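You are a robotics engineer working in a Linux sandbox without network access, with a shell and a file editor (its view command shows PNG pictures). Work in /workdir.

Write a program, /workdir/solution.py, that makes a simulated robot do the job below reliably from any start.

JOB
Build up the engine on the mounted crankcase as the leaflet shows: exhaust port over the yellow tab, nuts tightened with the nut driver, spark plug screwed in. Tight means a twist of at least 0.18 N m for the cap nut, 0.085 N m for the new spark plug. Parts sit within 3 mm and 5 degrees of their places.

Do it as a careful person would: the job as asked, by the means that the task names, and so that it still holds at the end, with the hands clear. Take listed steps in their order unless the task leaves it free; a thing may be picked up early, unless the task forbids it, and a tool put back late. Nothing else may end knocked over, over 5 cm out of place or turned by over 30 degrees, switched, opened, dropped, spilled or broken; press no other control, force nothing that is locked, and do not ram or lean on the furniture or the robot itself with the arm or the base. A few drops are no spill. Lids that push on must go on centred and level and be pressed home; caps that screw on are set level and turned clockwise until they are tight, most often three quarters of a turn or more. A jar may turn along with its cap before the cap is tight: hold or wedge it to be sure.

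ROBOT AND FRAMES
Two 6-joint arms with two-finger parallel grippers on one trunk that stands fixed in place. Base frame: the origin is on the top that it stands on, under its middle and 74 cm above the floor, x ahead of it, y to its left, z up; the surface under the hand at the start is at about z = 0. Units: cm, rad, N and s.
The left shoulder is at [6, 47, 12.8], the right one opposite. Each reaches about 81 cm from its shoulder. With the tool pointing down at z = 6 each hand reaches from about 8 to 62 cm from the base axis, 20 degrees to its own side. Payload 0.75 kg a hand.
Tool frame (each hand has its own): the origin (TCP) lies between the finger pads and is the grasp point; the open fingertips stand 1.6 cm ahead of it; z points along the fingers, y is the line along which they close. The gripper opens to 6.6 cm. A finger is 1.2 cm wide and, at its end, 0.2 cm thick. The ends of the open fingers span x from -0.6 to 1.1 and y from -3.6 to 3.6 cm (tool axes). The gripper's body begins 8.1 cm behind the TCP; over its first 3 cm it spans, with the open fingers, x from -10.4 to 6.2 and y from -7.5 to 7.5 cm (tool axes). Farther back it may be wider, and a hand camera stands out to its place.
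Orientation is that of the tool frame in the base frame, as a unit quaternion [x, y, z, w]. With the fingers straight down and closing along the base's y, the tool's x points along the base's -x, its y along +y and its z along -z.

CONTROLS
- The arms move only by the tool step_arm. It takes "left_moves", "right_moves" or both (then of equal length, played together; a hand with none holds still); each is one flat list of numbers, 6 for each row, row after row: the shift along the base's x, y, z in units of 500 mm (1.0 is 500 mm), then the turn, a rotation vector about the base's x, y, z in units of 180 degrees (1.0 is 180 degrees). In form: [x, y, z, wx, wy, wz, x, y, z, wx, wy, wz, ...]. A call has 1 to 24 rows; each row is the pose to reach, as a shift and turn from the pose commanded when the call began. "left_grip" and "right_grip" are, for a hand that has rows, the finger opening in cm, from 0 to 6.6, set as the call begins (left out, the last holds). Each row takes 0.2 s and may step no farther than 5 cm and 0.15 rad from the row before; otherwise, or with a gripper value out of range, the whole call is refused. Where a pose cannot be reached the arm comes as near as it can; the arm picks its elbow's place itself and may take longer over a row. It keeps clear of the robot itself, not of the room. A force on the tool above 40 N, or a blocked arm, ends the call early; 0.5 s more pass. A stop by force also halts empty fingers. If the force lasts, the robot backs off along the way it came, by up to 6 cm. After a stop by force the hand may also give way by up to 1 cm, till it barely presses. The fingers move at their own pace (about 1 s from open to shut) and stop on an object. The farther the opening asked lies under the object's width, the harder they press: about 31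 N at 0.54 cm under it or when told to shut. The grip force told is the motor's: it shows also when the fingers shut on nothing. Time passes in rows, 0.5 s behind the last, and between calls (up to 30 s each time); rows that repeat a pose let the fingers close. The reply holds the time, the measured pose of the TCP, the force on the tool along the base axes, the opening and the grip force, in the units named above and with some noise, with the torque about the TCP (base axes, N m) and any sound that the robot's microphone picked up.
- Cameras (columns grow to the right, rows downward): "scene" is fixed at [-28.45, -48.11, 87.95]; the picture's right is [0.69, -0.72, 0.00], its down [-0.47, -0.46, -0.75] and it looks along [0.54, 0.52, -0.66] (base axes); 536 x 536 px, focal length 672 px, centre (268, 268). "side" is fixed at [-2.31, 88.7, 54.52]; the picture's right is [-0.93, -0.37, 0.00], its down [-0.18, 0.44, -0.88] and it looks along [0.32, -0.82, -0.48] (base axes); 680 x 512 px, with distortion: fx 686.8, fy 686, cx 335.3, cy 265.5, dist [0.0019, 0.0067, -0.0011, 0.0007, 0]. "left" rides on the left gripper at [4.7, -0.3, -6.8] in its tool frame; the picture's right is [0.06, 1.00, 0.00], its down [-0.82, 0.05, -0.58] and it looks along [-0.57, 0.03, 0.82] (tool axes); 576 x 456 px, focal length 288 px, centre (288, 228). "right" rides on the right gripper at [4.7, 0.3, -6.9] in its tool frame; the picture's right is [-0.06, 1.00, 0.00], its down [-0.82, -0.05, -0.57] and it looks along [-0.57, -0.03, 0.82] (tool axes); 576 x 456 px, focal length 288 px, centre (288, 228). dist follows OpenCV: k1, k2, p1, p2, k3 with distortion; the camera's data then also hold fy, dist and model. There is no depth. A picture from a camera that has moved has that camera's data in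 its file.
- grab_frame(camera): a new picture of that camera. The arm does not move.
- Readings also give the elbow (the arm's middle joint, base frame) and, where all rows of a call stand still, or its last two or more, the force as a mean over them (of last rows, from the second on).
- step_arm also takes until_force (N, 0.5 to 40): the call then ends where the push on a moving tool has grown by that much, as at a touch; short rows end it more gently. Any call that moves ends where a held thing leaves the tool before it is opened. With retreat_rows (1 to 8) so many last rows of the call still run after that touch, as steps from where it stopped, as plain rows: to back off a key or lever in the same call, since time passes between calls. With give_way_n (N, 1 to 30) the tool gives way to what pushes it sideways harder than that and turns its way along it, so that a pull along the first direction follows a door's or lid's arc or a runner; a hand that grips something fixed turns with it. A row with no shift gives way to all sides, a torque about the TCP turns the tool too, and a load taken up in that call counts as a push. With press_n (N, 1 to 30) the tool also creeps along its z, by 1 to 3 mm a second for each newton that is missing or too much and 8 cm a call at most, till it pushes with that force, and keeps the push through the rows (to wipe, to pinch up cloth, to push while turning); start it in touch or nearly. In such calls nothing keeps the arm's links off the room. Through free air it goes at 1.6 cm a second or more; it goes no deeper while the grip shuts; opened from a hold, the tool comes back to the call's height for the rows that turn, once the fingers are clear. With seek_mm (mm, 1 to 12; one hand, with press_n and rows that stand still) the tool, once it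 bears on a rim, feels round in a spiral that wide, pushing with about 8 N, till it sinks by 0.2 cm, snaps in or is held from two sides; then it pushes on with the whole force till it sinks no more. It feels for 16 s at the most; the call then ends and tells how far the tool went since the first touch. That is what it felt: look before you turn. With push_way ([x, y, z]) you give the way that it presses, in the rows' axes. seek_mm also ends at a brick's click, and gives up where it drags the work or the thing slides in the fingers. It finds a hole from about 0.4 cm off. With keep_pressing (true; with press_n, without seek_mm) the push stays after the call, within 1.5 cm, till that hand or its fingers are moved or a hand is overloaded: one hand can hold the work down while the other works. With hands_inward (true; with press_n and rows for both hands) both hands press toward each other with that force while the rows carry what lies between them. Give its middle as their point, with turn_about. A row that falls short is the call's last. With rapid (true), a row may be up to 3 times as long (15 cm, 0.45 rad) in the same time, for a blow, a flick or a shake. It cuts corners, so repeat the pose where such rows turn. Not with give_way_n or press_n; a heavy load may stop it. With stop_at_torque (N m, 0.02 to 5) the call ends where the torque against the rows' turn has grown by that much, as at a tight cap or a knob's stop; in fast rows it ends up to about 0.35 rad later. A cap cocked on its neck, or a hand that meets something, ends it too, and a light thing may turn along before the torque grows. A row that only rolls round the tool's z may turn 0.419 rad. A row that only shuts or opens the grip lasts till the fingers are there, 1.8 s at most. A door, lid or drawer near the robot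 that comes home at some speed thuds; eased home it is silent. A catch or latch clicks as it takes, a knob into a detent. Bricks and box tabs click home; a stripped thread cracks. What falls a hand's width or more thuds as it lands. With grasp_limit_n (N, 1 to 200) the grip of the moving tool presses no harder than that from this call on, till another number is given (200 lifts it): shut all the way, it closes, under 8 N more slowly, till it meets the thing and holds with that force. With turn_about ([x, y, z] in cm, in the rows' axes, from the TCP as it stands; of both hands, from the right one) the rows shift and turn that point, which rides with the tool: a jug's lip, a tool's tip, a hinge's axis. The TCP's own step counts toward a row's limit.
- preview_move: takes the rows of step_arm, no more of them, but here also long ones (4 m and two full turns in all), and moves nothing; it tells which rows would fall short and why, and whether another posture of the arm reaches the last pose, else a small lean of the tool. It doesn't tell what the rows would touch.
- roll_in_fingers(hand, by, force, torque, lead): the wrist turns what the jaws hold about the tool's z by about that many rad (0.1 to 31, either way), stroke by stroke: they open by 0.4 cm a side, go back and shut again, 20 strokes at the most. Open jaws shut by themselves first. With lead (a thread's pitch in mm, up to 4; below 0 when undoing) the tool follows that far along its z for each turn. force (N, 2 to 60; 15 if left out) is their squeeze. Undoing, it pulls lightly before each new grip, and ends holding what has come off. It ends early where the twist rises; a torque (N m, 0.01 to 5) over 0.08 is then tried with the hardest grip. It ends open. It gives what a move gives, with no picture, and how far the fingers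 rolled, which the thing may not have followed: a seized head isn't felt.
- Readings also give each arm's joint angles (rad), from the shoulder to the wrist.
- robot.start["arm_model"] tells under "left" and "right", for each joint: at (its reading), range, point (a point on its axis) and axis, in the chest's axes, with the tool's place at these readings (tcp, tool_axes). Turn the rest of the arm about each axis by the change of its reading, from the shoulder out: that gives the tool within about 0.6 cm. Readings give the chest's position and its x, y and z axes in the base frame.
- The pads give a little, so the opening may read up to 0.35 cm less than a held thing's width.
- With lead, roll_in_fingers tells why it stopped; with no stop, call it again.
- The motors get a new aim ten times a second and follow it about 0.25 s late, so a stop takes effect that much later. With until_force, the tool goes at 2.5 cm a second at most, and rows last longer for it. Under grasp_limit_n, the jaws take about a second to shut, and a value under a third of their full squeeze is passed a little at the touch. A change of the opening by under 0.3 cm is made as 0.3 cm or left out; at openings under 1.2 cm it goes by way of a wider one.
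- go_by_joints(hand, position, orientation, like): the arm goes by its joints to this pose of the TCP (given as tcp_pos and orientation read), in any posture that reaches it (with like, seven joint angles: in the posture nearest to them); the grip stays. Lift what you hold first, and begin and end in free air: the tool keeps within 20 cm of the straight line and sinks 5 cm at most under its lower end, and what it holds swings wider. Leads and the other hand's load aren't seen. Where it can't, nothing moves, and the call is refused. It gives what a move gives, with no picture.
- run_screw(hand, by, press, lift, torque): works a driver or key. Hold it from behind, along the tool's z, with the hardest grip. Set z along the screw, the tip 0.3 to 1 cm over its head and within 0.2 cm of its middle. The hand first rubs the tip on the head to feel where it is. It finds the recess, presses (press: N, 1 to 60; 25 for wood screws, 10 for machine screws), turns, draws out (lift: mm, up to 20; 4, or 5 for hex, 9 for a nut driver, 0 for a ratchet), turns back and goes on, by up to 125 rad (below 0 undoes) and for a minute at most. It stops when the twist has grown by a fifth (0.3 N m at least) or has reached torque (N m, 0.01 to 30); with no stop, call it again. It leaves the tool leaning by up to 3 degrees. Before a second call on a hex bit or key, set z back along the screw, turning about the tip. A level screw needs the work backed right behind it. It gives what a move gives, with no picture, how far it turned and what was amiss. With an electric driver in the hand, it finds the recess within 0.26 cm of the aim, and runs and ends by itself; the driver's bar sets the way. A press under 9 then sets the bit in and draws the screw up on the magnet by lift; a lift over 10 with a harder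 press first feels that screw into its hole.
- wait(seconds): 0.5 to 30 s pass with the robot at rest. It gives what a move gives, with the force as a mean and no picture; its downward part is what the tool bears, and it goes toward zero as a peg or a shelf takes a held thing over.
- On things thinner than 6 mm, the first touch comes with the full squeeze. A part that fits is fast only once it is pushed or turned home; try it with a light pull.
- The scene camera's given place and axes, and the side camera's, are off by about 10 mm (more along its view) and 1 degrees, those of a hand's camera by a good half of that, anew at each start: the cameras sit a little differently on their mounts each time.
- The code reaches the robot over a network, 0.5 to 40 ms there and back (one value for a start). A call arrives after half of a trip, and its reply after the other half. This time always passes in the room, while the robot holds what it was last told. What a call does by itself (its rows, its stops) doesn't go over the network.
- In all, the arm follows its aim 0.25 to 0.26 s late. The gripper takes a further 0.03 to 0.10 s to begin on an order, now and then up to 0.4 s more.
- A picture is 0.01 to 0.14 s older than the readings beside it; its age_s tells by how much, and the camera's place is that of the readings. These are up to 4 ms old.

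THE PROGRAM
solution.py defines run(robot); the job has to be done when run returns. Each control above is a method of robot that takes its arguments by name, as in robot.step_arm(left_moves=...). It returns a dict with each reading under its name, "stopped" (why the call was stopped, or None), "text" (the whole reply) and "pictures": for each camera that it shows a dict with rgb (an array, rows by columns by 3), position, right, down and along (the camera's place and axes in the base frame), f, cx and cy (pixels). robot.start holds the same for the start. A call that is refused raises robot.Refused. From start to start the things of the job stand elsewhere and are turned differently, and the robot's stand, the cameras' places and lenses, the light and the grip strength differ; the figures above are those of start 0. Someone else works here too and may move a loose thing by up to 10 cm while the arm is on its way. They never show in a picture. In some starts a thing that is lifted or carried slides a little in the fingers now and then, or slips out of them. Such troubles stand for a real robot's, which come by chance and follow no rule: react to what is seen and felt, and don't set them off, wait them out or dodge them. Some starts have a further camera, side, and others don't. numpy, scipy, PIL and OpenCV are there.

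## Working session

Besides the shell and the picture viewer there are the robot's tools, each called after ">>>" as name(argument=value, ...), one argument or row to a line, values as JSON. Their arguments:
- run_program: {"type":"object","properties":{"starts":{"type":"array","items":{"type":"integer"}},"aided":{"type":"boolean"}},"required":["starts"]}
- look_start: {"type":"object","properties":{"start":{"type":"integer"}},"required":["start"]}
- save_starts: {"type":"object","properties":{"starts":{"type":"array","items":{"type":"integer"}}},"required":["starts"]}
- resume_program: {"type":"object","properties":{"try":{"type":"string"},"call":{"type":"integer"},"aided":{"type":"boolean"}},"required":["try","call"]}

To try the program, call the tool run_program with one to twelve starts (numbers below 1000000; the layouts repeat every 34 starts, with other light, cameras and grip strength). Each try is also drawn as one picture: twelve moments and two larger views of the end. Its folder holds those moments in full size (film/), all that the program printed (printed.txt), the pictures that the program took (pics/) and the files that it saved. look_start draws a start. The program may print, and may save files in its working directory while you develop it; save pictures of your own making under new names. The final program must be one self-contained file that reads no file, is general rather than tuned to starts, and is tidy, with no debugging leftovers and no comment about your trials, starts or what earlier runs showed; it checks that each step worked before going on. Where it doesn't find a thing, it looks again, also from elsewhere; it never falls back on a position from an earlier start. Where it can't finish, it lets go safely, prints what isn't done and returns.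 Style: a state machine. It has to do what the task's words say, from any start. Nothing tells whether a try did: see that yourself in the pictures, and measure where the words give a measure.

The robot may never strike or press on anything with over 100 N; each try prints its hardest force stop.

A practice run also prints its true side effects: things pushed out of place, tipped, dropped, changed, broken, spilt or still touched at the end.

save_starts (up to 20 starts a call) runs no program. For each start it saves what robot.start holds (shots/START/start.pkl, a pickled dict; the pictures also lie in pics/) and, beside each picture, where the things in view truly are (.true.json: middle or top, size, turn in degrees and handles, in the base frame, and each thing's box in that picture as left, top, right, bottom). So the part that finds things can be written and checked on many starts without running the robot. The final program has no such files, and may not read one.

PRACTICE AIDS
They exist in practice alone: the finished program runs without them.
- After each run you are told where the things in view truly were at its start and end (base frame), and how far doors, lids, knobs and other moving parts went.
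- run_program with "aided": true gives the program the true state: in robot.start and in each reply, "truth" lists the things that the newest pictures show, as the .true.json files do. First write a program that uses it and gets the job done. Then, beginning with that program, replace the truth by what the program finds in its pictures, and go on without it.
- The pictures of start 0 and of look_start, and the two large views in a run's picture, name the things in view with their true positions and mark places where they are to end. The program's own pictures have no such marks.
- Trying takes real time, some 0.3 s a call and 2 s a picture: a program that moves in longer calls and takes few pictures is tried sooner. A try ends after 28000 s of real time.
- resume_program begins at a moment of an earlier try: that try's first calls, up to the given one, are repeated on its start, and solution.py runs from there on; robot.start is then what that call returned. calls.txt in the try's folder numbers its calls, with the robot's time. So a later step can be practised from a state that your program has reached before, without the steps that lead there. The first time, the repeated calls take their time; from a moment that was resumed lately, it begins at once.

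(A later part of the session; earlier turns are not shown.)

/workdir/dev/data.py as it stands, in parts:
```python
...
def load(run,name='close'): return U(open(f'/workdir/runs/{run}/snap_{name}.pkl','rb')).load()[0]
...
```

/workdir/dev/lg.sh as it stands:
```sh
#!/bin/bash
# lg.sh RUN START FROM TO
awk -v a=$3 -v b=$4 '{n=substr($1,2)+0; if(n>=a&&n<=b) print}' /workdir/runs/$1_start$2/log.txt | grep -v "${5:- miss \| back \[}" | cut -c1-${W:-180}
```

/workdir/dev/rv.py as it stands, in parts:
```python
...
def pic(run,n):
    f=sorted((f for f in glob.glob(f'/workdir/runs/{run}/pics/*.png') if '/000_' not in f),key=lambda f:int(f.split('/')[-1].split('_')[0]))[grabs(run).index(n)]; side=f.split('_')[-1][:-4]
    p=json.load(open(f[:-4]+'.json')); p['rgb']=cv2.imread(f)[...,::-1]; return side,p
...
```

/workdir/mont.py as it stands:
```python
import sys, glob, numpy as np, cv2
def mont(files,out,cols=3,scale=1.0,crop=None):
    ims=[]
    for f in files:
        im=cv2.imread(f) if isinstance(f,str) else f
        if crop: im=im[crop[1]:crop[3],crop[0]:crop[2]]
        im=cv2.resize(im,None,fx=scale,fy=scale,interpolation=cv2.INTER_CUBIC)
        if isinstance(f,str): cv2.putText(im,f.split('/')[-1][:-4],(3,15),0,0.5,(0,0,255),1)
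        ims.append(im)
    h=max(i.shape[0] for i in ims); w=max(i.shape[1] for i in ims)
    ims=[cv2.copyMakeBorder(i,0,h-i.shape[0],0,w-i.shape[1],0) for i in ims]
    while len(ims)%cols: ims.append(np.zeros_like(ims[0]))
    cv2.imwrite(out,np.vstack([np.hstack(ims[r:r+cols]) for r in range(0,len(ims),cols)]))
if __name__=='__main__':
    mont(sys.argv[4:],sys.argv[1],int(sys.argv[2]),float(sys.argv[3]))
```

```bash
cd /workdir/dev; cat > x1.py <<'EOF'
from rv import *
ims=[]
for run,ns in(('020_start29',(352,392,433)),('020_start24',(166,168,172))):
    for n in ns: ims.append(pic(run,n)[1]['rgb'][...,::-1])
cv2.imwrite('/workdir/view/a.png',np.vstack([np.hstack(ims[:3]),np.hstack(ims[3:])]))
EOF
python3 x1.py; grep -h "truth" ../runs/020_start29/log.txt | tail -12 | cut -c1-200; grep -n "teal" -A12 ../shots/29/pics/*.true.json | head -60
```

```text
[515 845s]    truth [23.7, -45.5, 8.6] [1.5, 15.6] yaw -48.0 tilt 8 mine [ 23.89 -45.75   8.52]
[556 913s]    truth [23.7, -45.5, 8.6] [1.5, 15.6] yaw -48.0 tilt 8 mine [ 23.91 -45.77   8.51]
[597 981s]    truth [23.7, -45.5, 8.6] [1.5, 15.6] yaw -48.0 tilt 8 mine [ 23.92 -45.8    8.51]
[638 1048s]    truth [23.7, -45.5, 8.6] [1.5, 15.6] yaw -48.0 tilt 8 mine [ 23.87 -45.77   8.5 ]
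[642 1053s]    truth [17.3, -13.5, 1.0] [0.0, 1.9] yaw -69.0 tilt 90 mine [ 16.86 -13.2    0.98]
[645 1057s]    truth [17.3, -13.5, 1.0] [0.0, 1.9] yaw -69.0 tilt 90 mine [ 16.86 -13.2    0.98]
[649 1066s]    truth [17.3, -13.5, 1.0] [0.0, 1.9] yaw -69.0 tilt 90 mine [ 16.84 -13.12   0.99]
[655 1072s]    truth [17.2, -13.7, 2.7] [1.8, 3.7] yaw -69.0 tilt 90 mine [ 16.77 -13.34   2.83]
[659 1081s]    truth [27.0, 2.0, 22.9] [20.0, 25.8] yaw -135.0 tilt 1 mine [26.65  2.31 23.01]
[673 1096s]    truth [27.1, 1.9, 20.2] [17.3, 23.1] yaw -135.0 tilt 0 mine [26.6   2.33 20.2 ]
[676 1104s]    truth [27.1, 1.9, 20.2] [17.3, 23.1] yaw -135.0 tilt 0 mine [26.7   2.27 20.56]
[699 1166s]    truth [27.0, 2.0, 19.8] [16.9, 22.7] yaw -137.0 tilt 0 mine [26.6   2.33 19.7 ]
```

View /workdir/view/a.png

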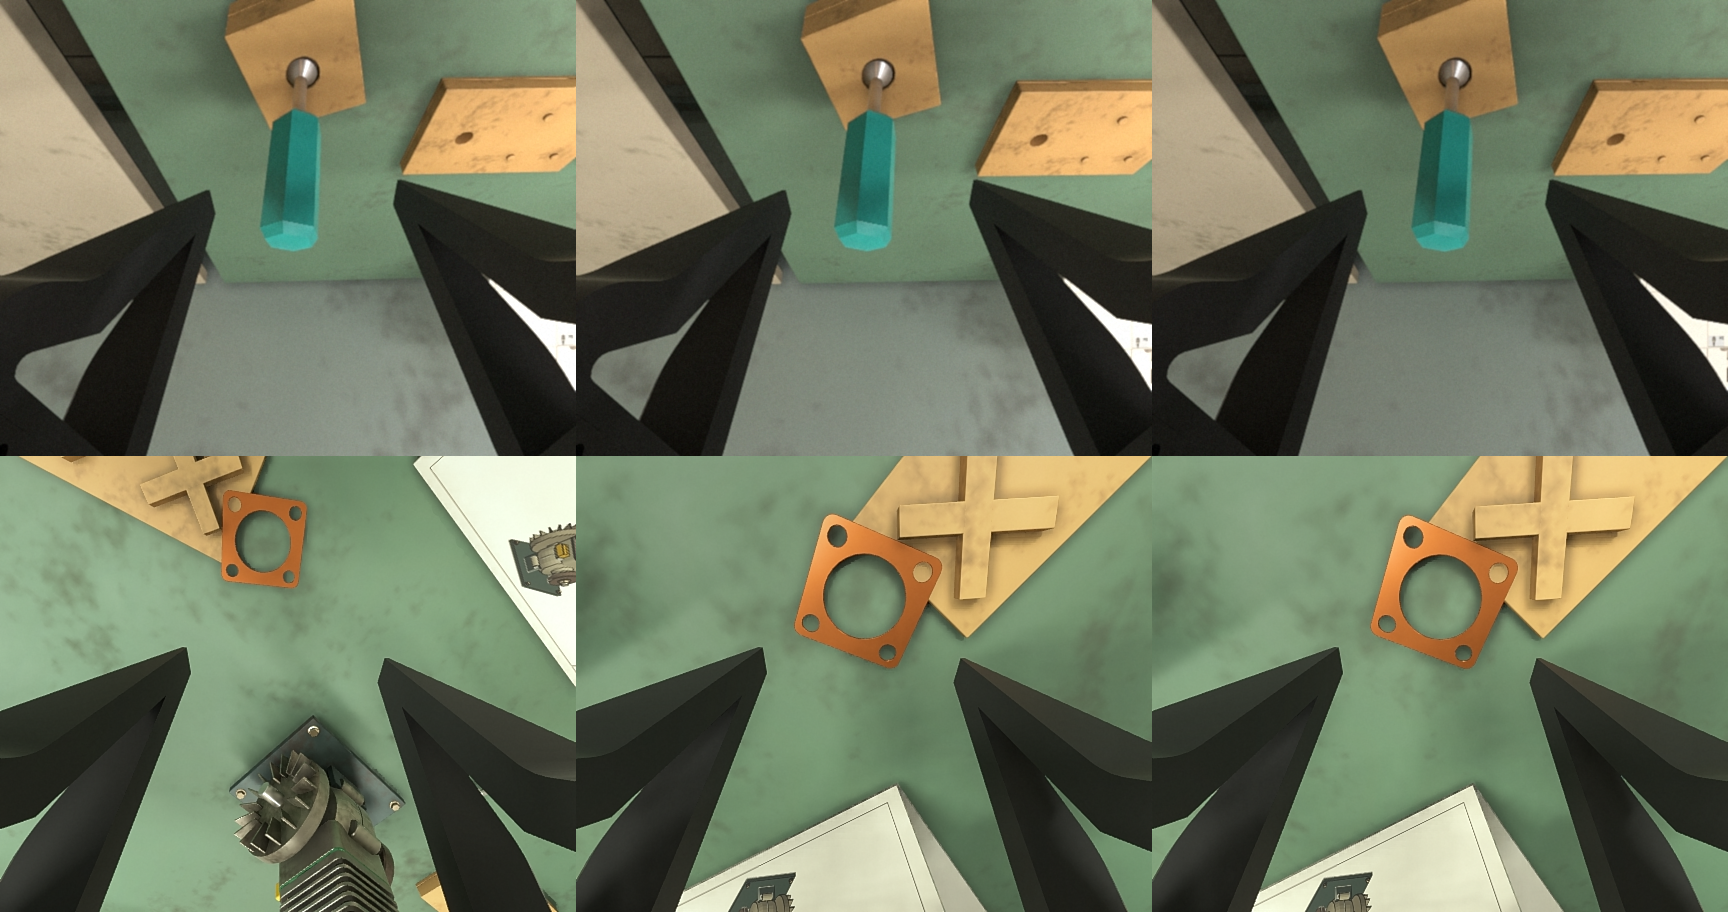

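```bash
cd /workdir; for f in runs/0{17,18,20}_start*/log.txt; do grep -H -n "left the tool\|slipped out\|thud" $f | cut -c1-200; done; python3 - <<'EOF'
import json,glob
for n in range(34):
    T={}
    for f in glob.glob(f'/workdir/shots/{n}/pics/*.true.json'):
        for t in json.load(open(f))['things']: T[t['name'],tuple(t['centre'])]=t
    print(n,[(t['name'],t.get('tilt')) for t in T.values() if t.get('tilt') and not (t['tilt']==90 and 'plug' in t['name']) and 'leaflet' not in t['name']], 'teal' in str(T))
EOF
```

```text
runs/017_start2/log.txt:241:[239 384s]   > step_arm {} | stopped in row 3 (right hand): the held thing left the tool; the commanded pose is now the measured one | stopped in row 3 (right hand): the he
runs/017_start2/log.txt:440:[491 805s]   > step_arm {} | stopped in row 4 (left hand): the held thing left the tool; the commanded pose is now the measured one | heard: thud stops so far: 2, the harde
runs/017_start23/log.txt:363:[318 511s]   > step_arm {} | stopped in row 3 (left hand): the held thing left the tool; the commanded pose is now the measured one | stopped in row 3 (left hand): the hel
runs/017_start31/log.txt:352:[300 466s]   > step_arm {} | stopped in row 3 (left hand): the held thing left the tool; the commanded pose is now the measured one | stopped in row 3 (left hand): the hel
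runs/018_start12/log.txt:157:[157 291s]   > step_arm {} | stopped in row 1 (left hand): the held thing left the tool; the commanded pose is now the measured one | stopped in row 1 (left hand): the hel
runs/018_start24/log.txt:1580:[1396 1970s]   > step_arm {} | stopped in row 6 (right hand): the held thing left the tool; the commanded pose is now the measured one | stopped in row 6 (right hand): th
runs/018_start32/log.txt:168:[163 293s]   > step_arm {} | stopped in row 6 (left hand): the held thing left the tool; the commanded pose is now the measured one | heard: thud stopped in row 6 (left ha
runs/020_start21/log.txt:138:[121 253s]   > step_arm {} | stopped in row 4 (left hand): the held thing left the tool; the commanded pose is now the measured one | stopped in row 4 (left hand): the hel
runs/020_start21/log.txt:182:[180 360s]   > step_arm {} | stopped in row 1 (left hand): the held thing left the tool; the commanded pose is now the measured one | stopped in row 1 (left hand): the hel
runs/020_start24/log.txt:193:[154 272s]   > step_arm {} | stopped in row 4 (left hand): the held thing left the tool; the commanded pose is now the measured one | stopped in row 4 (left hand): the hel
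runs/020_start28/log.txt:132:[136 257s]   > step_arm {} | stopped in row 6 (left hand): the held thing left the tool; the commanded pose is now the measured one | heard: thud stopped in row 6 (left ha
runs/020_start28/log.txt:202:[194 340s]   > step_arm {} | stopped in row 3 (left hand): the held thing left the tool; the commanded pose is now the measured one | stopped in row 3 (left hand): the hel
0 [] True
1 [('cap nut', 90)] True
2 [] True
3 [] True
4 [] False
5 [] True
6 [] True
7 [] True
8 [('cap nut', 90)] True
9 [] True
10 [] True
11 [] True
12 [] True
13 [] True
14 [('cap nut', 90), ('cap nut', 90)] True
15 [] False
16 [] True
17 [] True
18 [] True
19 [] True
20 [] True
21 [] True
22 [] True
23 [('cap nut', 180)] True
24 [] True
25 [('cap nut', 90)] True
26 [('new spark plug', 82)] True
27 [('cap nut', 90)] True
28 [] True
29 [] False
30 [('cap nut', 90)] True
31 [] True
32 [('cap nut', 180)] True
33 [] True
```

```bash
cd /workdir; W=210 dev/lg.sh 020 21 112 200 ' miss \|anchor\|probe'
```

```text
[113 243s]    truth [12.4, -1.4, 2.7] [0.0, 5.4] yaw 72.0 tilt 0 mine [11.6  -1.    2.66]
[113 243s] confirm barrel 0.987 230.872 tint 0.0 [ 0.03 -0.07 -0.  ] [-0.11 -0.31  0.07]
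[118 249s] gripped 5.97 6.0 [ 0.1  -0.02  0.01]
[120 250s]    truth [12.4, -1.4, 4.3] [1.6, 7.0] yaw 72.0 tilt 0 mine [11.6  -1.07  4.27]
[120 250s] in hand [ 0.03 -0.   -0.03] [0.14 0.01 0.19] 0.858 173.406 5.97
[120 250s] == put fit the barrel
[120 250s] carry 0.023
[121 253s]   > step_arm {} | stopped in row 4 (left hand): the held thing left the tool; the commanded pose is now the measured one | stopped in row 4 (left hand): the held thing left the tool; the commanded po
[121 253s] TROUBLE the left arm was stopped on its way
[121 253s] == recover fit the barrel
[124 256s] == find fit the barrel
[128 266s]    truth [12.0, -2.1, 2.7] [0.0, 5.4] yaw 75.0 tilt 0 mine [12.04 -3.19  2.7 ]
[128 266s] confirm barrel 0.296 69.25 tint 0.03 [-0.46  0.28  0.02] [ 0.03 -0.02 -0.35]
[128 266s] == search fit the barrel
[131 276s]    look
[133 278s]    look
[135 281s]    look
[137 284s]    look
[139 286s]    look
[141 290s]    look
[143 293s]    look
[145 294s]    look
[149 304s]    look
[151 306s]    look
[153 308s]    look
[155 311s]    look
[157 314s]    look
[159 318s]    look
[161 320s]    look
[163 322s]    look
[165 328s] located peg board 1.192 0.963
[165 328s] located gasket rest 1.099 0.864
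[165 328s] located driver stand 1.046 0.813
[165 328s] located barrel 1.134 0.969
[167 337s]    truth [12.0, -2.1, 2.7] [0.0, 5.4] yaw 75.0 tilt 0 mine [11.22 -1.76  2.69]
[167 337s] confirm barrel 1.0 234.0 tint 0.464 [ 0.01  0.04 -0.04] [0.02 0.16 0.15]
[167 337s] == decide fit the barrel
[167 337s] off seat [-10.56  -3.76  -9.94] [  0.28  -0.3  164.66]
[167 337s] == take fit the barrel
[167 337s] plan left 1.374 6.0 0.0 tilts 14.93 14.751 True
[171 349s]    truth [12.0, -2.1, 2.7] [0.0, 5.4] yaw 75.0 tilt 0 mine [11.24 -1.72  2.66]
[171 349s] confirm barrel 0.932 218.107 tint 0.142 [-0.   -0.06  0.01] [ 0.   -0.26  0.01]
[177 356s] gripped 5.97 6.0 [ 0.02 -0.25 -0.24]
[179 358s]    truth [12.0, -1.8, 2.7] [0.0, 5.5] yaw 75.0 tilt 0 mine [11.05 -1.65  4.67]
[179 358s] in hand [-0.36  0.08  1.95] [-0.24 -0.19 -0.82] 0.849 181.773 5.93
[180 360s]   > step_arm {} | stopped in row 1 (left hand): the held thing left the tool; the commanded pose is now the measured one | stopped in row 1 (left hand): the held thing left the tool; the commanded po
[180 360s] TROUBLE the left hand was stopped on its way up
[180 360s] == recover fit the barrel
[184 364s] == find fit the barrel
[189 378s]    truth [11.3, -1.6, 2.7] [0.0, 5.4] yaw 74.0 tilt 0 mine [11.22 -1.79  2.67]
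[189 378s] confirm barrel 0.414 96.932 tint -0.288 [-0.11  0.36 -0.01] [ 0.07  0.08 -0.45]
[189 378s] == search fit the barrel
[192 382s]    truth [11.3, -1.6, 2.7] [0.0, 5.4] yaw 74.0 tilt 0 mine [11.22 -1.79  2.67]
[195 387s]    truth [11.3, -1.6, 2.7] [0.0, 5.4] yaw 74.0 tilt 0 mine [11.22 -1.79  2.67]
[200 397s]    truth [11.3, -1.6, 2.7] [0.0, 5.4] yaw 74.0 tilt 0 mine [11.22 -1.79  2.67]
[200 397s] located barrel 1.142 1.0
```

```bash
cd /workdir; W=210 dev/lg.sh 020 28 108 225 ' miss \|anchor\|probe'
```

```text
[109 220s]    truth [17.1, 29.0, 2.7] [0.0, 5.4] yaw 68.0 tilt 0 mine [16.41 29.22  2.65]
[109 220s] confirm barrel 0.978 228.945 tint 0.195 [ 0.02  0.02 -0.06] [ 0.03 -0.11  0.04]
[109 220s] == decide fit the barrel
[109 220s] off seat [-10.09  32.31  -9.97] [ -0.44  -0.28 158.21]
[109 220s] == take fit the barrel
[109 220s] plan left 0.204 6.0 0.0 tilts 15.066 14.807 True
[111 223s]    truth [16.9, 22.5, 2.7] [0.0, 5.4] yaw 71.0 tilt 0 mine [16.43 29.24  2.6 ]
[111 223s] confirm barrel 0.166 38.774 tint -0.221 [0.12 0.13 0.  ] [-0.03  0.1  -0.04]
[111 223s] TROUBLE the barrel is not where it was
[111 223s] == recover fit the barrel
[113 224s] == find fit the barrel
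[115 227s]    truth [16.9, 22.5, 2.7] [0.0, 5.4] yaw 71.0 tilt 0 mine [16.43 29.24  2.6 ]
[115 227s] confirm barrel 0.122 28.664 tint -0.195 [ 0.39 -0.42  0.  ] [ 0.04 -0.    2.3 ]
[115 227s] == search fit the barrel
[117 228s]    truth [16.9, 22.5, 2.7] [0.0, 5.4] yaw 71.0 tilt 0 mine [16.43 29.24  2.6 ]
[119 232s]    truth [16.9, 22.5, 2.7] [0.0, 5.4] yaw 71.0 tilt 0 mine [16.43 29.24  2.6 ]
[122 239s]    truth [16.9, 22.5, 2.7] [0.0, 5.4] yaw 71.0 tilt 0 mine [16.43 29.24  2.6 ]
[122 239s] located barrel 1.013 1.0
[124 243s]    truth [16.9, 22.5, 2.7] [0.0, 5.4] yaw 71.0 tilt 0 mine [16.17 22.7   2.63]
[124 243s] confirm barrel 0.986 230.645 tint 0.171 [ 0.01 -0.04 -0.04] [-0.03 -0.04  0.07]
[124 243s] == decide fit the barrel
[124 243s] off seat [-10.35  25.75  -9.98] [ -0.33  -0.36 160.74]
[124 243s] == take fit the barrel
[124 243s] plan left 0.204 6.0 0.0 tilts 15.095 14.807 True
[126 245s]    truth [16.9, 22.5, 2.7] [0.0, 5.4] yaw 71.0 tilt 0 mine [16.18 22.67  2.59]
[126 245s] confirm barrel 0.962 225.217 tint 0.188 [ 0.02 -0.01  0.04] [-0.34 -0.31 -0.05]
[133 253s] gripped 5.97 6.0 [-0.09 -0.01 -0.15]
[135 254s]    truth [16.8, 22.6, 4.6] [1.8, 7.4] yaw 70.0 tilt 1 mine [16.12 22.8   4.49]
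[135 254s] in hand [ 0.03 -0.   -0.04] [ 0.28  0.37 -0.19] 0.823 165.408 5.95
[135 254s] == put fit the barrel
[135 254s] carry 0.102
[136 257s]   > step_arm {} | stopped in row 6 (left hand): the held thing left the tool; the commanded pose is now the measured one | heard: thud stopped in row 6 (left hand): the held thing left the tool; the 
[136 257s] TROUBLE the left arm was stopped on its way
[136 257s] == recover fit the barrel
[139 261s] == find fit the barrel
[141 263s]    truth [9.7, 14.5, 2.7] [0.0, 5.4] yaw -33.0 tilt 0 mine [16.18 22.67  2.63]
[141 263s] confirm barrel 0.003 0.704 tint -0.237 [ 0.4  -0.02 -0.  ] [ 0.   -0.    0.04]
[141 263s] == search fit the barrel
[143 264s]    truth [9.7, 14.5, 2.7] [0.0, 5.4] yaw -33.0 tilt 0 mine [16.18 22.67  2.63]
[145 268s]    truth [9.7, 14.5, 2.7] [0.0, 5.4] yaw -33.0 tilt 0 mine [16.18 22.67  2.63]
[148 275s]    truth [9.7, 14.5, 2.7] [0.0, 5.4] yaw -33.0 tilt 0 mine [16.18 22.67  2.63]
[148 275s] located barrel 0.92 1.0
[150 278s]    truth [9.7, 14.5, 2.7] [0.0, 5.4] yaw -33.0 tilt 0 mine [ 9.73 15.05  2.66]
[150 278s] confirm barrel 0.983 230.0 tint 0.185 [ 0.02  0.03 -0.05] [-0.01 -0.08 -0.19]
[150 278s] == decide fit the barrel
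[150 278s] off seat [-16.77  18.15  -9.96] [-0.33 -0.01 57.12]
[150 278s] == take fit the barrel
[150 278s] plan left 0.204 6.0 0.0 tilts 15.091 14.807 True
[153 284s]    truth [9.7, 14.5, 2.7] [0.0, 5.4] yaw -33.0 tilt 0 mine [ 9.75 15.07  2.61]
[153 284s] confirm barrel 0.983 230.0 tint 0.121 [-0.01 -0.02  0.01] [-0.18 -0.06 -0.03]
[160 292s] gripped 5.95 6.0 [ 0.02  0.12 -0.21]
[162 293s]    truth [9.7, 14.6, 4.6] [1.8, 7.4] yaw -33.0 tilt 1 mine [ 9.71 15.14  4.49]
[162 293s] in hand [ 0.04 -0.03 -0.04] [ 0.35 -0.1   0.4 ] 0.843 169.503 5.95
[162 293s] == put fit the barrel
[162 293s] carry 0.106
[167 306s]    truth [26.5, -3.0, 22.0] [19.3, 24.8] yaw -90.0 tilt 1 mine [26.55 -3.12 21.99]
[167 306s] in hand [-0.02 -0.    0.  ] [ 0.09 -0.17 -0.04] 0.866 174.061 5.95
[172 310s]    truth [26.5, -3.0, 19.1] [16.4, 21.9] yaw -90.0 tilt 1 mine [26.55 -3.09 19.1 ]
[172 310s] in hand [-0. -0.  0.] [-0.   -0.01  0.01] 0.854 171.715 5.95
[178 316s] released [0.03 0.04 0.06]
[181 320s]    truth [26.5, -3.0, 12.7] [10.0, 15.4] yaw -90.0 tilt 0 mine [26.51 -3.08 12.57]
[181 320s] confirm barrel 0.897 209.987 tint 0.099 [0.01 0.02 0.03] [-0.16  0.08  0.12]
[181 320s] == decide fit the barrel
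[181 320s] off seat [0.01 0.02 0.03] [-0.16  0.08  0.12]
[181 320s] == advance fit the barrel
[181 320s] SNAP 2 call 181 real 897
[181 320s] == find fit the head gasket
[185 327s]    truth [37.2, 10.5, 1.6] [1.5, 1.7] yaw -64.0 tilt 0 mine [36.84 10.22  1.59]
[185 327s] confirm head gasket 0.964 223.76 tint 1.0 [ 0.03  0.06 -0.05] [ 0.06 -0.23 -0.11]
[185 327s] == decide fit the head gasket
[185 327s] off seat [ 10.36  13.36 -13.81] [-0.23 -0.09 25.63]
[185 327s] == take fit the head gasket
[185 327s] plan left 0.616 5.9 0.0 tilts 14.746 14.807 True
[188 333s]    truth [37.2, 10.5, 1.6] [1.5, 1.7] yaw -64.0 tilt 0 mine [36.86 10.27  1.54]
[188 333s] confirm head gasket 0.964 223.73 tint 0.818 [-0.01 -0.02  0.07] [ 0.    0.34 -0.18]
[193 339s] gripped 5.83 5.9 [ 0.   -0.01 -0.03]
[194 340s]   > step_arm {} | stopped in row 3 (left hand): the held thing left the tool; the commanded pose is now the measured one | stopped in row 3 (left hand): the held thing left the tool; the commanded po
[194 340s] TROUBLE the left hand was stopped on its way up
[194 340s] == recover fit the head gasket
[198 345s] == find fit the head gasket
[200 349s]    truth [37.2, 10.6, 1.6] [1.5, 1.7] yaw -65.0 tilt 0 mine [36.86 10.25  1.61]
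[200 349s] confirm head gasket 0.952 220.939 tint 1.0 [-0.    0.18 -0.02] [ 0.02 -0.16 -0.46]
[200 349s] == decide fit the head gasket
[200 349s] off seat [ 10.35  13.52 -13.75] [-0.17  0.08 25.  ]
[200 349s] == take fit the head gasket
[200 349s] plan left 0.483 5.9 0.0 tilts 14.952 14.807 True
[202 351s]    truth [37.2, 10.6, 1.6] [1.5, 1.7] yaw -65.0 tilt 0 mine [36.85 10.43  1.59]
[202 351s] confirm head gasket 0.91 211.114 tint 1.0 [ 0.02 -0.01  0.02] [0.25 0.14 0.5 ]
[207 358s] gripped 5.83 5.9 [-0.01 -0.03  0.22]
[209 359s]    truth [37.2, 10.7, 3.6] [3.5, 3.7] yaw -65.0 tilt 0 mine [36.91 10.46  3.6 ]
[209 359s] in hand [-0.03 -0.    0.06] [-0.23 -0.62  0.07] 0.954 197.44 5.83
[209 359s] == put fit the head gasket
[209 359s] carry 0.442
[212 363s]    truth [27.1, -3.2, 19.7] [19.7, 19.8] yaw -90.0 tilt 0 mine [26.6  -3.3  19.73]
[212 363s] in hand [ 0.02  0.   -0.  ] [ 0.35 -0.18  0.06] 0.889 185.0 5.83
[220 370s]    truth [26.9, -2.9, 17.0] [16.9, 17.2] yaw -90.0 tilt 1 mine [26.46 -3.04 17.04]
[220 370s] in hand [-0.03 -0.    0.01] [-0.07  0.35  0.02] 0.853 176.54 5.83
[221 372s] released [-0.04  0.03  0.87]
[224 375s]    truth [27.0, -2.9, 15.4] [15.4, 15.5] yaw -90.0 tilt 0 mine [26.5  -3.09 15.34]
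[224 375s] confirm head gasket 0.858 199.005 tint 1.0 [-0.04  0.04  0.09] [-0.07  0.31  0.26]
[224 375s] == decide fit the head gasket
[224 375s] off seat [-0.04  0.04  0.09] [-0.07  0.31  0.26]
[224 375s] == advance fit the head gasket
[224 375s] SNAP 3 call 224 real 1014
[224 375s] == find fit the head
```

```bash
cd /workdir; W=210 dev/lg.sh 018 12 152 175 ' miss \|anchor\|probe'; echo; W=210 dev/lg.sh 018 32 158 200 ' miss \|anchor\|probe'
```

```text
[154 288s] gripped 5.82 5.9 [0.08 0.01 0.11]
[156 289s]    truth [34.6, 19.8, 3.5] [3.5, 3.6] yaw -90.0 tilt 0 mine [34.39 19.94  3.5 ]
[156 289s] in hand [-0.02  0.01  0.02] [ 0.1  -0.    0.01] 0.956 199.862 5.88
[156 289s] == put fit the head gasket
[156 289s] carry 0.438
[157 291s]   > step_arm {} | stopped in row 1 (left hand): the held thing left the tool; the commanded pose is now the measured one | stopped in row 1 (left hand): the held thing left the tool; the commanded po
[157 291s] TROUBLE the left arm was stopped on its way
[157 291s] == recover fit the head gasket
[161 296s] == find fit the head gasket
[163 298s]    truth [34.6, 19.7, 1.6] [1.5, 1.7] yaw -90.0 tilt 0 mine [34.44 19.9   1.54]
[163 298s] confirm head gasket 0.971 225.364 tint 1.0 [-0.01 -0.02  0.  ] [ 0.11 -0.19  0.15]
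[163 298s] == decide fit the head gasket
[163 298s] off seat [  7.63  22.72 -13.79] [-0.02 -0.2   0.03]
[163 298s] == take fit the head gasket
[163 298s] plan left 0.508 5.9 0.0 tilts 14.567 15.239 True
[165 300s]    truth [34.6, 19.7, 1.6] [1.5, 1.7] yaw -90.0 tilt 0 mine [34.43 19.88  1.55]
[165 300s] confirm head gasket 0.974 225.921 tint 1.0 [-0.   -0.   -0.01] [-0.01  0.29 -0.13]
[168 305s] gripped 5.82 5.9 [ 0.06 -0.05  0.1 ]
[170 306s]    truth [34.5, 19.8, 3.4] [3.4, 3.5] yaw -90.0 tilt 0 mine [34.32 20.03  3.42]
[170 306s] in hand [0.03 0.   0.02] [ 0.21 -0.31  0.2 ] 0.957 201.0 5.82
[170 306s] == put fit the head gasket
[170 306s] carry 0.431
[175 316s]    truth [27.0, -2.9, 19.0] [18.9, 19.2] yaw 90.0 tilt 1 mine [26.72 -2.74 19.57]
[175 316s] in hand [-0.07  0.    0.6 ] [0.6  0.07 0.19] 0.953 201.0 5.82

[160 289s] gripped 5.83 5.9 [-0.03 -0.12  0.11]
[162 291s]    truth [35.9, 9.3, 3.6] [3.5, 3.6] yaw -99.0 tilt 0 mine [36.    8.99  3.49]
[162 291s] in hand [ 0.02  0.   -0.04] [-0.44  0.35  0.06] 0.938 195.0 5.83
[162 291s] == put fit the head gasket
[162 291s] carry 0.459
[163 293s]   > step_arm {} | stopped in row 6 (left hand): the held thing left the tool; the commanded pose is now the measured one | heard: thud stopped in row 6 (left hand): the held thing left the tool; the 
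[163 293s] TROUBLE the left arm was stopped on its way
[163 293s] == recover fit the head gasket
[166 298s] == find fit the head gasket
[169 303s]    truth [34.9, 13.2, 1.3] [0.6, 2.0] yaw -81.0 tilt 10 mine [36.03  8.9   0.07]
[169 303s] confirm head gasket 0.182 42.141 tint 0.85 [-0.14 -0.08 -0.01] [ 0.01  0.04 -1.37]
[169 303s] == search fit the head gasket
[171 305s]    truth [34.9, 13.2, 1.3] [0.6, 2.0] yaw -81.0 tilt 10 mine [36.03  8.9   0.07]
[173 308s]    truth [34.9, 13.2, 1.3] [0.6, 2.0] yaw -81.0 tilt 10 mine [36.03  8.9   0.07]
[176 316s]    truth [34.9, 13.2, 1.3] [0.6, 2.0] yaw -81.0 tilt 10 mine [36.03  8.9   0.07]
[176 316s] located gasket rest 1.23 0.898
[176 316s] located head gasket 1.031 0.672
[178 320s]    truth [34.9, 13.2, 1.3] [0.6, 2.0] yaw -81.0 tilt 10 mine [35.06 12.88  1.56]
[178 320s] confirm head gasket 0.811 188.116 tint 1.0 [-0.   -0.09 -0.32] [-0.07 -0.03  0.16]
[178 320s] == decide fit the head gasket
[178 320s] off seat [  7.88  16.06 -14.09] [-0.24 -0.02  9.51]
[178 320s] == take fit the head gasket
[178 320s] plan left 1.325 5.9 0.0 tilts 15.112 14.875 True
[180 322s]    truth [34.9, 13.2, 1.3] [0.6, 2.0] yaw -81.0 tilt 10 mine [35.06 12.79  1.24]
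[180 322s] confirm head gasket 0.638 148.008 tint 1.0 [-0.01  0.15  0.08] [-5.36 -0.4  -0.71]
[183 327s] gripped 5.81 5.9 [-0.01  0.14  0.  ]
[185 328s]    truth [35.0, 13.1, 3.9] [3.2, 4.6] yaw -80.0 tilt 10 mine [35.16 12.93  3.94]
[185 328s] in hand [-0.07 -0.01  0.09] [ 1.61 -5.43 -0.58] 0.926 193.627 5.81
[185 328s] == put fit the head gasket
[185 328s] carry 0.385
[188 332s]    truth [27.0, -3.1, 19.7] [19.6, 19.8] yaw -90.0 tilt 1 mine [27.17 -3.33 19.73]
[188 332s] in hand [0.   0.   0.01] [ 0.26  0.06 -0.02] 0.919 192.0 5.81
[196 340s]    truth [27.0, -3.1, 17.2] [17.1, 17.3] yaw -90.0 tilt 1 mine [27.13 -3.33 17.18]
[196 340s] in hand [ 0.  0. -0.] [0.08 0.11 0.01] 0.875 182.92 5.81
[198 342s] released [-0.   -0.05  0.69]
[200 346s]    regain [ 0.    0.7  -1.36  0.    1.    0.  ]
```

```bash
cd /workdir; grep -n "located nut driver\|confirm nut driver" runs/020_start17/log.txt | head -5; grep -n "SNAP 12\|TROUBLE\|SNAP 13" runs/020_start19/log.txt; n=$(grep "SNAP 12" runs/020_start19/log.txt | sed 's/^\[\([0-9]*\).*/\1/'); W=200 dev/lg.sh 020 19 $n $((n+95)) ' miss ' | head -150
```

```text
13:[46 70s] located nut driver 0.411 0.233
30:[86 155s] located nut driver 0.697 0.715
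443:[374 626s] confirm nut driver 0.757 301.485 tint 1.0 [-0.14 -0.05  0.01] [-0.18  0.13  1.13]
449:[376 628s] confirm nut driver 0.821 265.037 tint 1.0 [ 0.12 -0.01  0.06] [ 0.06 -0.12 -0.14]
478:[402 664s] confirm nut driver 0.896 280.389 tint 1.0 [-0.08 -0.01 -0.03] [-0.21  0.32  0.2 ]
748:[705 1503s] SNAP 12 call 705 real 4019
818:[770 1593s] TROUBLE the nut driver does not go into its place
861:[803 1634s] SNAP 13 call 803 real 4359
[705 1503s]    truth [34.2, -5.1, 23.6] [16.7, 30.5] yaw 119.0 tilt 0 mine [34.13 -5.29 23.56]
[705 1503s] confirm nut driver 0.856 294.387 tint 1.0 [-0.02 -0.02  0.01] [0.01 0.01 1.04]
[705 1503s] == decide tighten cap nut 4
[705 1503s] off seat [-0.02 -0.02 -0.67] [ 0.01  0.01 14.16]
[705 1503s] == advance tighten cap nut 4
[705 1503s] SNAP 12 call 705 real 4019
[705 1503s] == decide put the driver back
[705 1503s] off seat [ 5.38 40.71 15.12] [  0.11   0.05 -25.73]
[705 1503s] == take put the driver back
[705 1503s] plan right 0.55 2.58 0.0 tilts 15.0 14.915 True
[707 1505s]    truth [34.2, -5.1, 23.6] [16.7, 30.5] yaw 119.0 tilt 0 mine [34.13 -5.29 23.56]
[707 1505s] confirm nut driver 0.867 253.896 tint 1.0 [-0.01 -0.05 -0.  ] [-0.01  0.04 -0.19]
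[711 1513s] gripped 2.52 2.58 [-0.05 -0.    0.05]
[713 1515s]    truth [34.2, -5.1, 27.1] [20.2, 34.0] yaw 119.0 tilt 0 mine [34.13 -5.35 27.01]
[713 1515s] in hand [0.09 0.01 0.02] [-0.11  1.47  0.15] 0.656 149.59 2.52
[713 1515s] == put put the driver back
[713 1515s] carry 0.251
[716 1521s]    truth [28.8, -45.8, 12.9] [6.0, 19.9] yaw 145.0 tilt 2 mine [ 28.79 -45.98  12.84]
[716 1521s] in hand [ 0.05 -0.   -0.01] [-0.01  0.19  0.  ] 0.619 141.12 2.52
[716 1521s] confirm driver stand 1.0 50.0 tint 0.664 [-0.05  0.06  0.  ] [-0.07  0.    0.05]
[719 1525s] probe [0.01 0.1  2.32] asked 2.1 [-2.2 -3.  17.4]
[722 1532s] probe [ 0.3  -0.01  2.3 ] asked 1.7 [-2.6 -1.5 23.7]
[723 1533s] carry 0.256
[725 1534s]    truth [28.5, -45.7, 12.9] [5.9, 19.9] yaw 146.0 tilt 3 mine [ 28.51 -45.89  12.78]
[725 1534s] in hand [-0.15  0.13  0.01] [-0.88 -1.09  0.33] 0.589 131.929 2.52
[725 1534s] confirm driver stand 1.0 51.0 tint 0.672 [ 0.03 -0.03 -0.01] [-0.09 -0.    0.03]
[733 1543s] probe [0.03 0.02 2.35] asked 2.1 [-0.4 -2.3 16.1]
[736 1549s] probe [-0.17 -0.17  1.63] asked 1.7 [ 0.7 -2.1  3.6]
[737 1551s] probe [-0.12 -0.1   0.58] asked 0.6 [ 1.  -1.5  4. ]
[738 1552s] probe [-0.08  0.03 -0.05] asked -0.15 [-2.1 -2.9 13.2]
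[739 1552s]    truth [28.6, -45.8, 8.5] [1.6, 15.4] yaw 145.0 tilt 1 mine [ 28.63 -45.9    8.39]
[739 1552s] in hand [ 0.14  0.05 -1.46] [-0.58 -2.47  0.11] 0.602 108.885 2.52
[739 1552s] stands in [-0.2  -0.49  1.32] [2.55 0.21 0.25]
[740 1554s] carry 0.101
[742 1556s]    truth [28.6, -44.9, 11.3] [4.3, 18.3] yaw 145.0 tilt 2 mine [ 28.51 -45.83  12.61]
[742 1556s] in hand [0.02 0.01 1.14] [0.05 3.17 0.03] 0.645 123.932 2.52
[742 1556s] confirm driver stand 1.0 46.0 tint 0.678 [-0.22  0.18  0.01] [ 0.01 -0.01  0.04]
[750 1565s] probe [0.1  0.09 2.56] asked 2.1 [-2.6 -4.6 24.3]
[753 1572s] probe [0.41 0.1  2.49] asked 1.7 [-2.2 -1.6 31. ]
[754 1573s] carry 0.236
[756 1574s]    truth [28.3, -45.5, 12.6] [5.6, 19.6] yaw 145.0 tilt 3 mine [ 28.34 -45.81  12.68]
[756 1574s] in hand [-0.18  0.12  0.18] [-0.85 -0.83  0.08] 0.616 138.708 2.52
[756 1574s] confirm driver stand 1.0 49.0 tint 0.704 [ 0.03 -0.02 -0.01] [-0.05 -0.02  0.01]
[766 1585s] probe [0.03 0.02 2.39] asked 2.1 [-0.9 -3.7 21. ]
[769 1591s] probe [ 0.28 -0.01  2.36] asked 1.7 [-4.5 -2.4 27.7]
[770 1593s] TROUBLE the nut driver does not go into its place
[770 1593s] == recover put the driver back
[771 1594s]    anchor [-0.34 -0.01  0.04] [ 0.05  0.01 -0.1 ]
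[772 1594s]    anchor [ 0.05 -0.03  0.02] [-0.03 -0.11 -0.15]
[773 1594s]    truth [28.4, -45.7, 12.6] [5.7, 19.6] yaw 145.0 tilt 2 mine [ 28.42 -45.86  12.58]
[773 1594s] in hand [-0.09 -0.06 -0.16] [ 0.35 -1.03 -0.07] 0.642 133.493 2.54
[773 1594s] == put put the driver back
[773 1594s] carry 0.155
[775 1596s]    truth [28.4, -45.5, 12.4] [5.5, 19.4] yaw 145.0 tilt 1 mine [ 28.4  -45.78  12.54]
[775 1596s] in hand [-0.01  0.01  0.13] [-0.03  0.24  0.01] 0.599 133.592 2.54
[775 1596s] confirm driver stand 1.0 50.0 tint 0.678 [0.08 0.07 0.01] [ 0.02 -0.   -0.73]
[780 1602s] probe [0.07 0.12 2.39] asked 2.1 [-1.8 -4.1 22.8]
[783 1608s] probe [0.38 0.1  2.34] asked 1.7 [-3.4 -4.1 26.6]
[784 1610s] carry 0.166
[786 1611s]    truth [28.5, -45.5, 12.8] [5.8, 19.7] yaw 144.0 tilt 1 mine [ 28.54 -45.71  12.64]
[786 1611s] in hand [ 0.18  0.1  -0.1 ] [-0.61  1.63  0.16] 0.616 141.666 2.56
[786 1611s] confirm driver stand 1.0 46.0 tint 0.676 [0.01 0.   0.01] [ 0.   -0.02  0.05]
[794 1620s] probe [-0.05  0.04  2.23] asked 2.1 [-3.4 -1.3 13.2]
[797 1626s] probe [-0.03 -0.04  1.57] asked 1.7 [ 0.3 -1.2  3. ]
[798 1627s] probe [ 0.   -0.06  0.49] asked 0.6 [-0.1 -0.6  4.1]
[799 1628s] probe [ 0.01 -0.   -0.07] asked -0.15 [-1.6 -1.4 12.4]
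[800 1628s]    truth [28.6, -45.8, 8.5] [1.6, 15.5] yaw 144.0 tilt 3 mine [ 28.61 -45.69   8.38]
[800 1628s] in hand [ 0.02 -0.2  -0.12] [ 1.49 -1.96  0.09] 0.602 114.337 2.52
[800 1628s] stands in [ 0.2  -0.08  0.05] [ 1.84 -1.75 -0.53]
[800 1628s] released [ 0.2  -0.08  0.05]
```

```bash
cd /workdir/dev; cat > x2.py <<'EOF'
from rv import *
run='020_start19'; ims=[]
for n in(713,716,739,742,786,800): ims.append(pic(run,n)[1]['rgb'][...,::-1])
cv2.imwrite('/workdir/view/a.png',np.vstack([np.hstack(ims[:3]),np.hstack(ims[3:])]))
EOF
python3 x2.py; cd ..; for s in 15 16 17 20 21 27 28 33 30; do echo "-- $s"; awk '/== put put the driver back/{f=1} /SNAP 13/{f=0} f' runs/020_start$s/log.txt | grep "probe\|stands\|in hand" | cut -c1-150; done
```

```text
-- 15
[577 1125s] in hand [ 0.09  0.02 -0.04] [0.16 0.54 1.1 ] 0.591 150.748 2.52
[585 1134s] probe [-0.06 -0.02  2.24] asked 2.1 [-1.5 -1.1 17.7]
[588 1141s] probe [-0.01 -0.16  1.57] asked 1.7 [ 0.2 -0.7  1.8]
[589 1142s] probe [-0.03 -0.13  0.49] asked 0.6 [ 0.  -0.6  4.4]
[590 1143s] probe [-0.05 -0.11 -0.12] asked -0.15 [-0.6 -3.4 12.6]
[591 1143s] in hand [-0.05  0.02  0.  ] [-0.1  -0.38  0.2 ] 0.545 137.848 2.52
[591 1143s] stands in [-0.06 -0.06 -0.11] [ 0.14  0.22 -0.14]
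-- 16
[620 1207s] in hand [-0.12  0.   -0.01] [ 0.04 -1.14  0.91] 0.669 176.031 2.55
[625 1212s] probe [-0.02  0.    2.03] asked 2.1 [-1.2  0.5  2.5]
[628 1219s] probe [-0.02 -0.08  1.62] asked 1.7 [ 0.4 -1.7  3. ]
[629 1220s] probe [ 0.   -0.05  0.55] asked 0.6 [ 0.8 -0.5  3. ]
[630 1221s] probe [ 0.01 -0.03  0.01] asked -0.15 [ 1.  -2.6 12.1]
[631 1221s] in hand [-0.09 -0.14  0.03] [ 1.15 -0.66  0.08] 0.587 153.211 2.55
[631 1221s] stands in [0.09 0.11 0.  ] [ 1.08 -0.79 -0.18]
-- 17
[668 1343s] in hand [ 0.01 -0.   -0.  ] [-0.01 -0.08  0.04] 0.68 174.74 2.52
[674 1349s] probe [-0.01  0.03  2.01] asked 2.1 [ 0.4 -1.7  3.3]
[677 1355s] probe [ 0.11 -0.06  1.66] asked 1.7 [-0.6 -0.4  4.2]
[678 1356s] probe [ 0.1  -0.13  0.56] asked 0.6 [-0.6  0.6  3.9]
[679 1358s] probe [ 0.07 -0.14  0.02] asked -0.15 [-2.5 -0.3 12.3]
[680 1358s] in hand [-0.02  0.05  0.01] [-0.3  -0.22  0.12] 0.6 154.328 2.52
[680 1358s] stands in [ 0.02 -0.14  0.02] [-0.34  0.07 -0.13]
-- 20
[620 1186s] in hand [ 0.1   0.02 -0.03] [-0.08 -0.12 -0.02] 0.657 190.649 2.53
[628 1194s] probe [ 0.11 -0.03  2.39] asked 2.1 [ 1.2 -2.  14.6]
[631 1201s] probe [0.38 0.28 2.37] asked 1.7 [ 2.5 -1.  22.1]
[634 1204s] in hand [ 0.1   0.1  -0.11] [-0.9   1.43 -0.03] 0.641 185.371 2.53
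[643 1213s] probe [0.18 0.16 2.38] asked 2.1 [ 2.  -3.5 18.8]
[646 1219s] probe [ 0.12 -0.18  1.54] asked 1.7 [ 0.4 -0.2  3.6]
[647 1220s] probe [ 0.06 -0.19  0.44] asked 0.6 [-1.6  0.1  2.7]
[648 1221s] probe [ 0.05 -0.12  0.  ] asked -0.15 [-0.1 -2.6 14.2]
[649 1221s] in hand [-0.02  0.02 -0.03] [0.   0.41 0.37] 0.623 181.341 2.53
[649 1221s] stands in [ 0.03 -0.13  0.04] [-0.5  0.4 -0.5]
-- 21
[721 1465s] in hand [ 0.02  0.   -0.  ] [-0.16 -0.06 -0.44] 0.667 177.31 2.54
[732 1476s] probe [-0.01 -0.1   2.35] asked 2.1 [-1.  -2.6 10.9]
[735 1482s] probe [ 0.03 -0.04  1.64] asked 1.7 [ 1.6 -0.2  3.4]
[736 1484s] probe [ 0.07 -0.07  0.78] asked 0.6 [ 1.  -1.  15.3]
[737 1485s] probe [-0.02 -0.06 -0.03] asked -0.15 [ 2.7 -2.7 12.1]
[738 1485s] in hand [-0.03  0.06 -0.  ] [-0.46 -0.17  0.05] 0.573 153.075 2.54
[738 1485s] stands in [-0.08 -0.05 -0.03] [-0.02  0.63  0.05]
-- 27
[644 1324s] in hand [ 0.02 -0.   -0.  ] [-0.02 -0.05  0.04] 0.729 193.88 2.54
[652 1332s] probe [0.03 0.14 2.36] asked 2.1 [ 3.2 -0.7 20.2]
[655 1339s] probe [ 0.04 -0.07  1.73] asked 1.7 [ 6.1 -1.8  1.5]
[656 1340s] probe [-0.06 -0.13  0.46] asked 0.6 [0.6 0.2 4.2]
[657 1341s] probe [-0.04 -0.09  0.02] asked -0.15 [-0.1 -1.8 15.1]
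[658 1341s] in hand [ 0.09  0.18 -0.03] [-1.41  0.88 -0.24] 0.634 171.091 2.54
[658 1341s] stands in [-0.07 -0.3   0.02] [-1.73  0.24  0.4 ]
-- 28
[684 1330s] in hand [ 0.03  0.01 -0.  ] [-0.08  0.14 -0.02] 0.722 164.635 2.53
[689 1336s] probe [0.13 0.01 2.3 ] asked 2.1 [ 3.6 -1.  13.1]
[692 1342s] probe [ 0.05 -0.07  1.64] asked 1.7 [ 1.6 -0.4  3.1]
[693 1343s] probe [-0.02 -0.08  0.57] asked 0.6 [ 2.  -0.3  3.2]
[694 1344s] probe [ 0.05 -0.05 -0.05] asked -0.15 [ 1.4 -0.9  9.5]
[695 1344s] in hand [-0.12  0.09 -0.  ] [-0.66 -0.95  0.17] 0.646 144.766 2.52
[695 1344s] stands in [-0.07  0.03 -0.01] [ 0.68  0.71 -0.28]
-- 33
[625 1303s] in hand [ 0.02  0.   -0.  ] [-0.02  0.    0.06] 0.596 158.005 2.51
[636 1314s] probe [0.04 0.11 2.4 ] asked 2.1 [-0.2  0.1 10.4]
[639 1321s] probe [ 0.05 -0.06  1.61] asked 1.7 [ 3.  -0.1  2.4]
[640 1322s] probe [ 0.01 -0.13  0.46] asked 0.6 [2.3 0.1 3. ]
[641 1323s] probe [ 0.03 -0.12 -0.02] asked -0.15 [ 1.4 -1.2 11.4]
[642 1323s] in hand [ 0.04 -0.02  0.  ] [ 0.07  0.39 -0.16] 0.499 132.614 2.51
[642 1323s] stands in [ 0.06 -0.14 -0.03] [-0.49 -0.43 -0.04]
-- 30
[620 1206s] in hand [-0.25 -0.01  0.68] [ 0.04 -0.3   0.07] 0.867 159.49 2.52
[626 1212s] probe [ 0.04 -0.01  2.13] asked 2.1 [ 0.5 -0.7  3.5]
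[629 1219s] probe [ 0.03 -0.06  1.74] asked 1.7 [-0.3 -0.2  3.5]
[630 1220s] probe [-0.02 -0.02  0.6 ] asked 0.6 [-1.  -1.3  4.1]
[631 1221s] probe [-0.05 -0.04 -0.07] asked -0.15 [-0.7  0.1 10.9]
[632 1221s] in hand [ 0.  0. -0.] [-0.   -0.01  0.02] 0.736 135.486 2.52
[632 1221s] stands in [-0.05 -0.04 -0.07] [-0.11  0.04  0.1 ]
```

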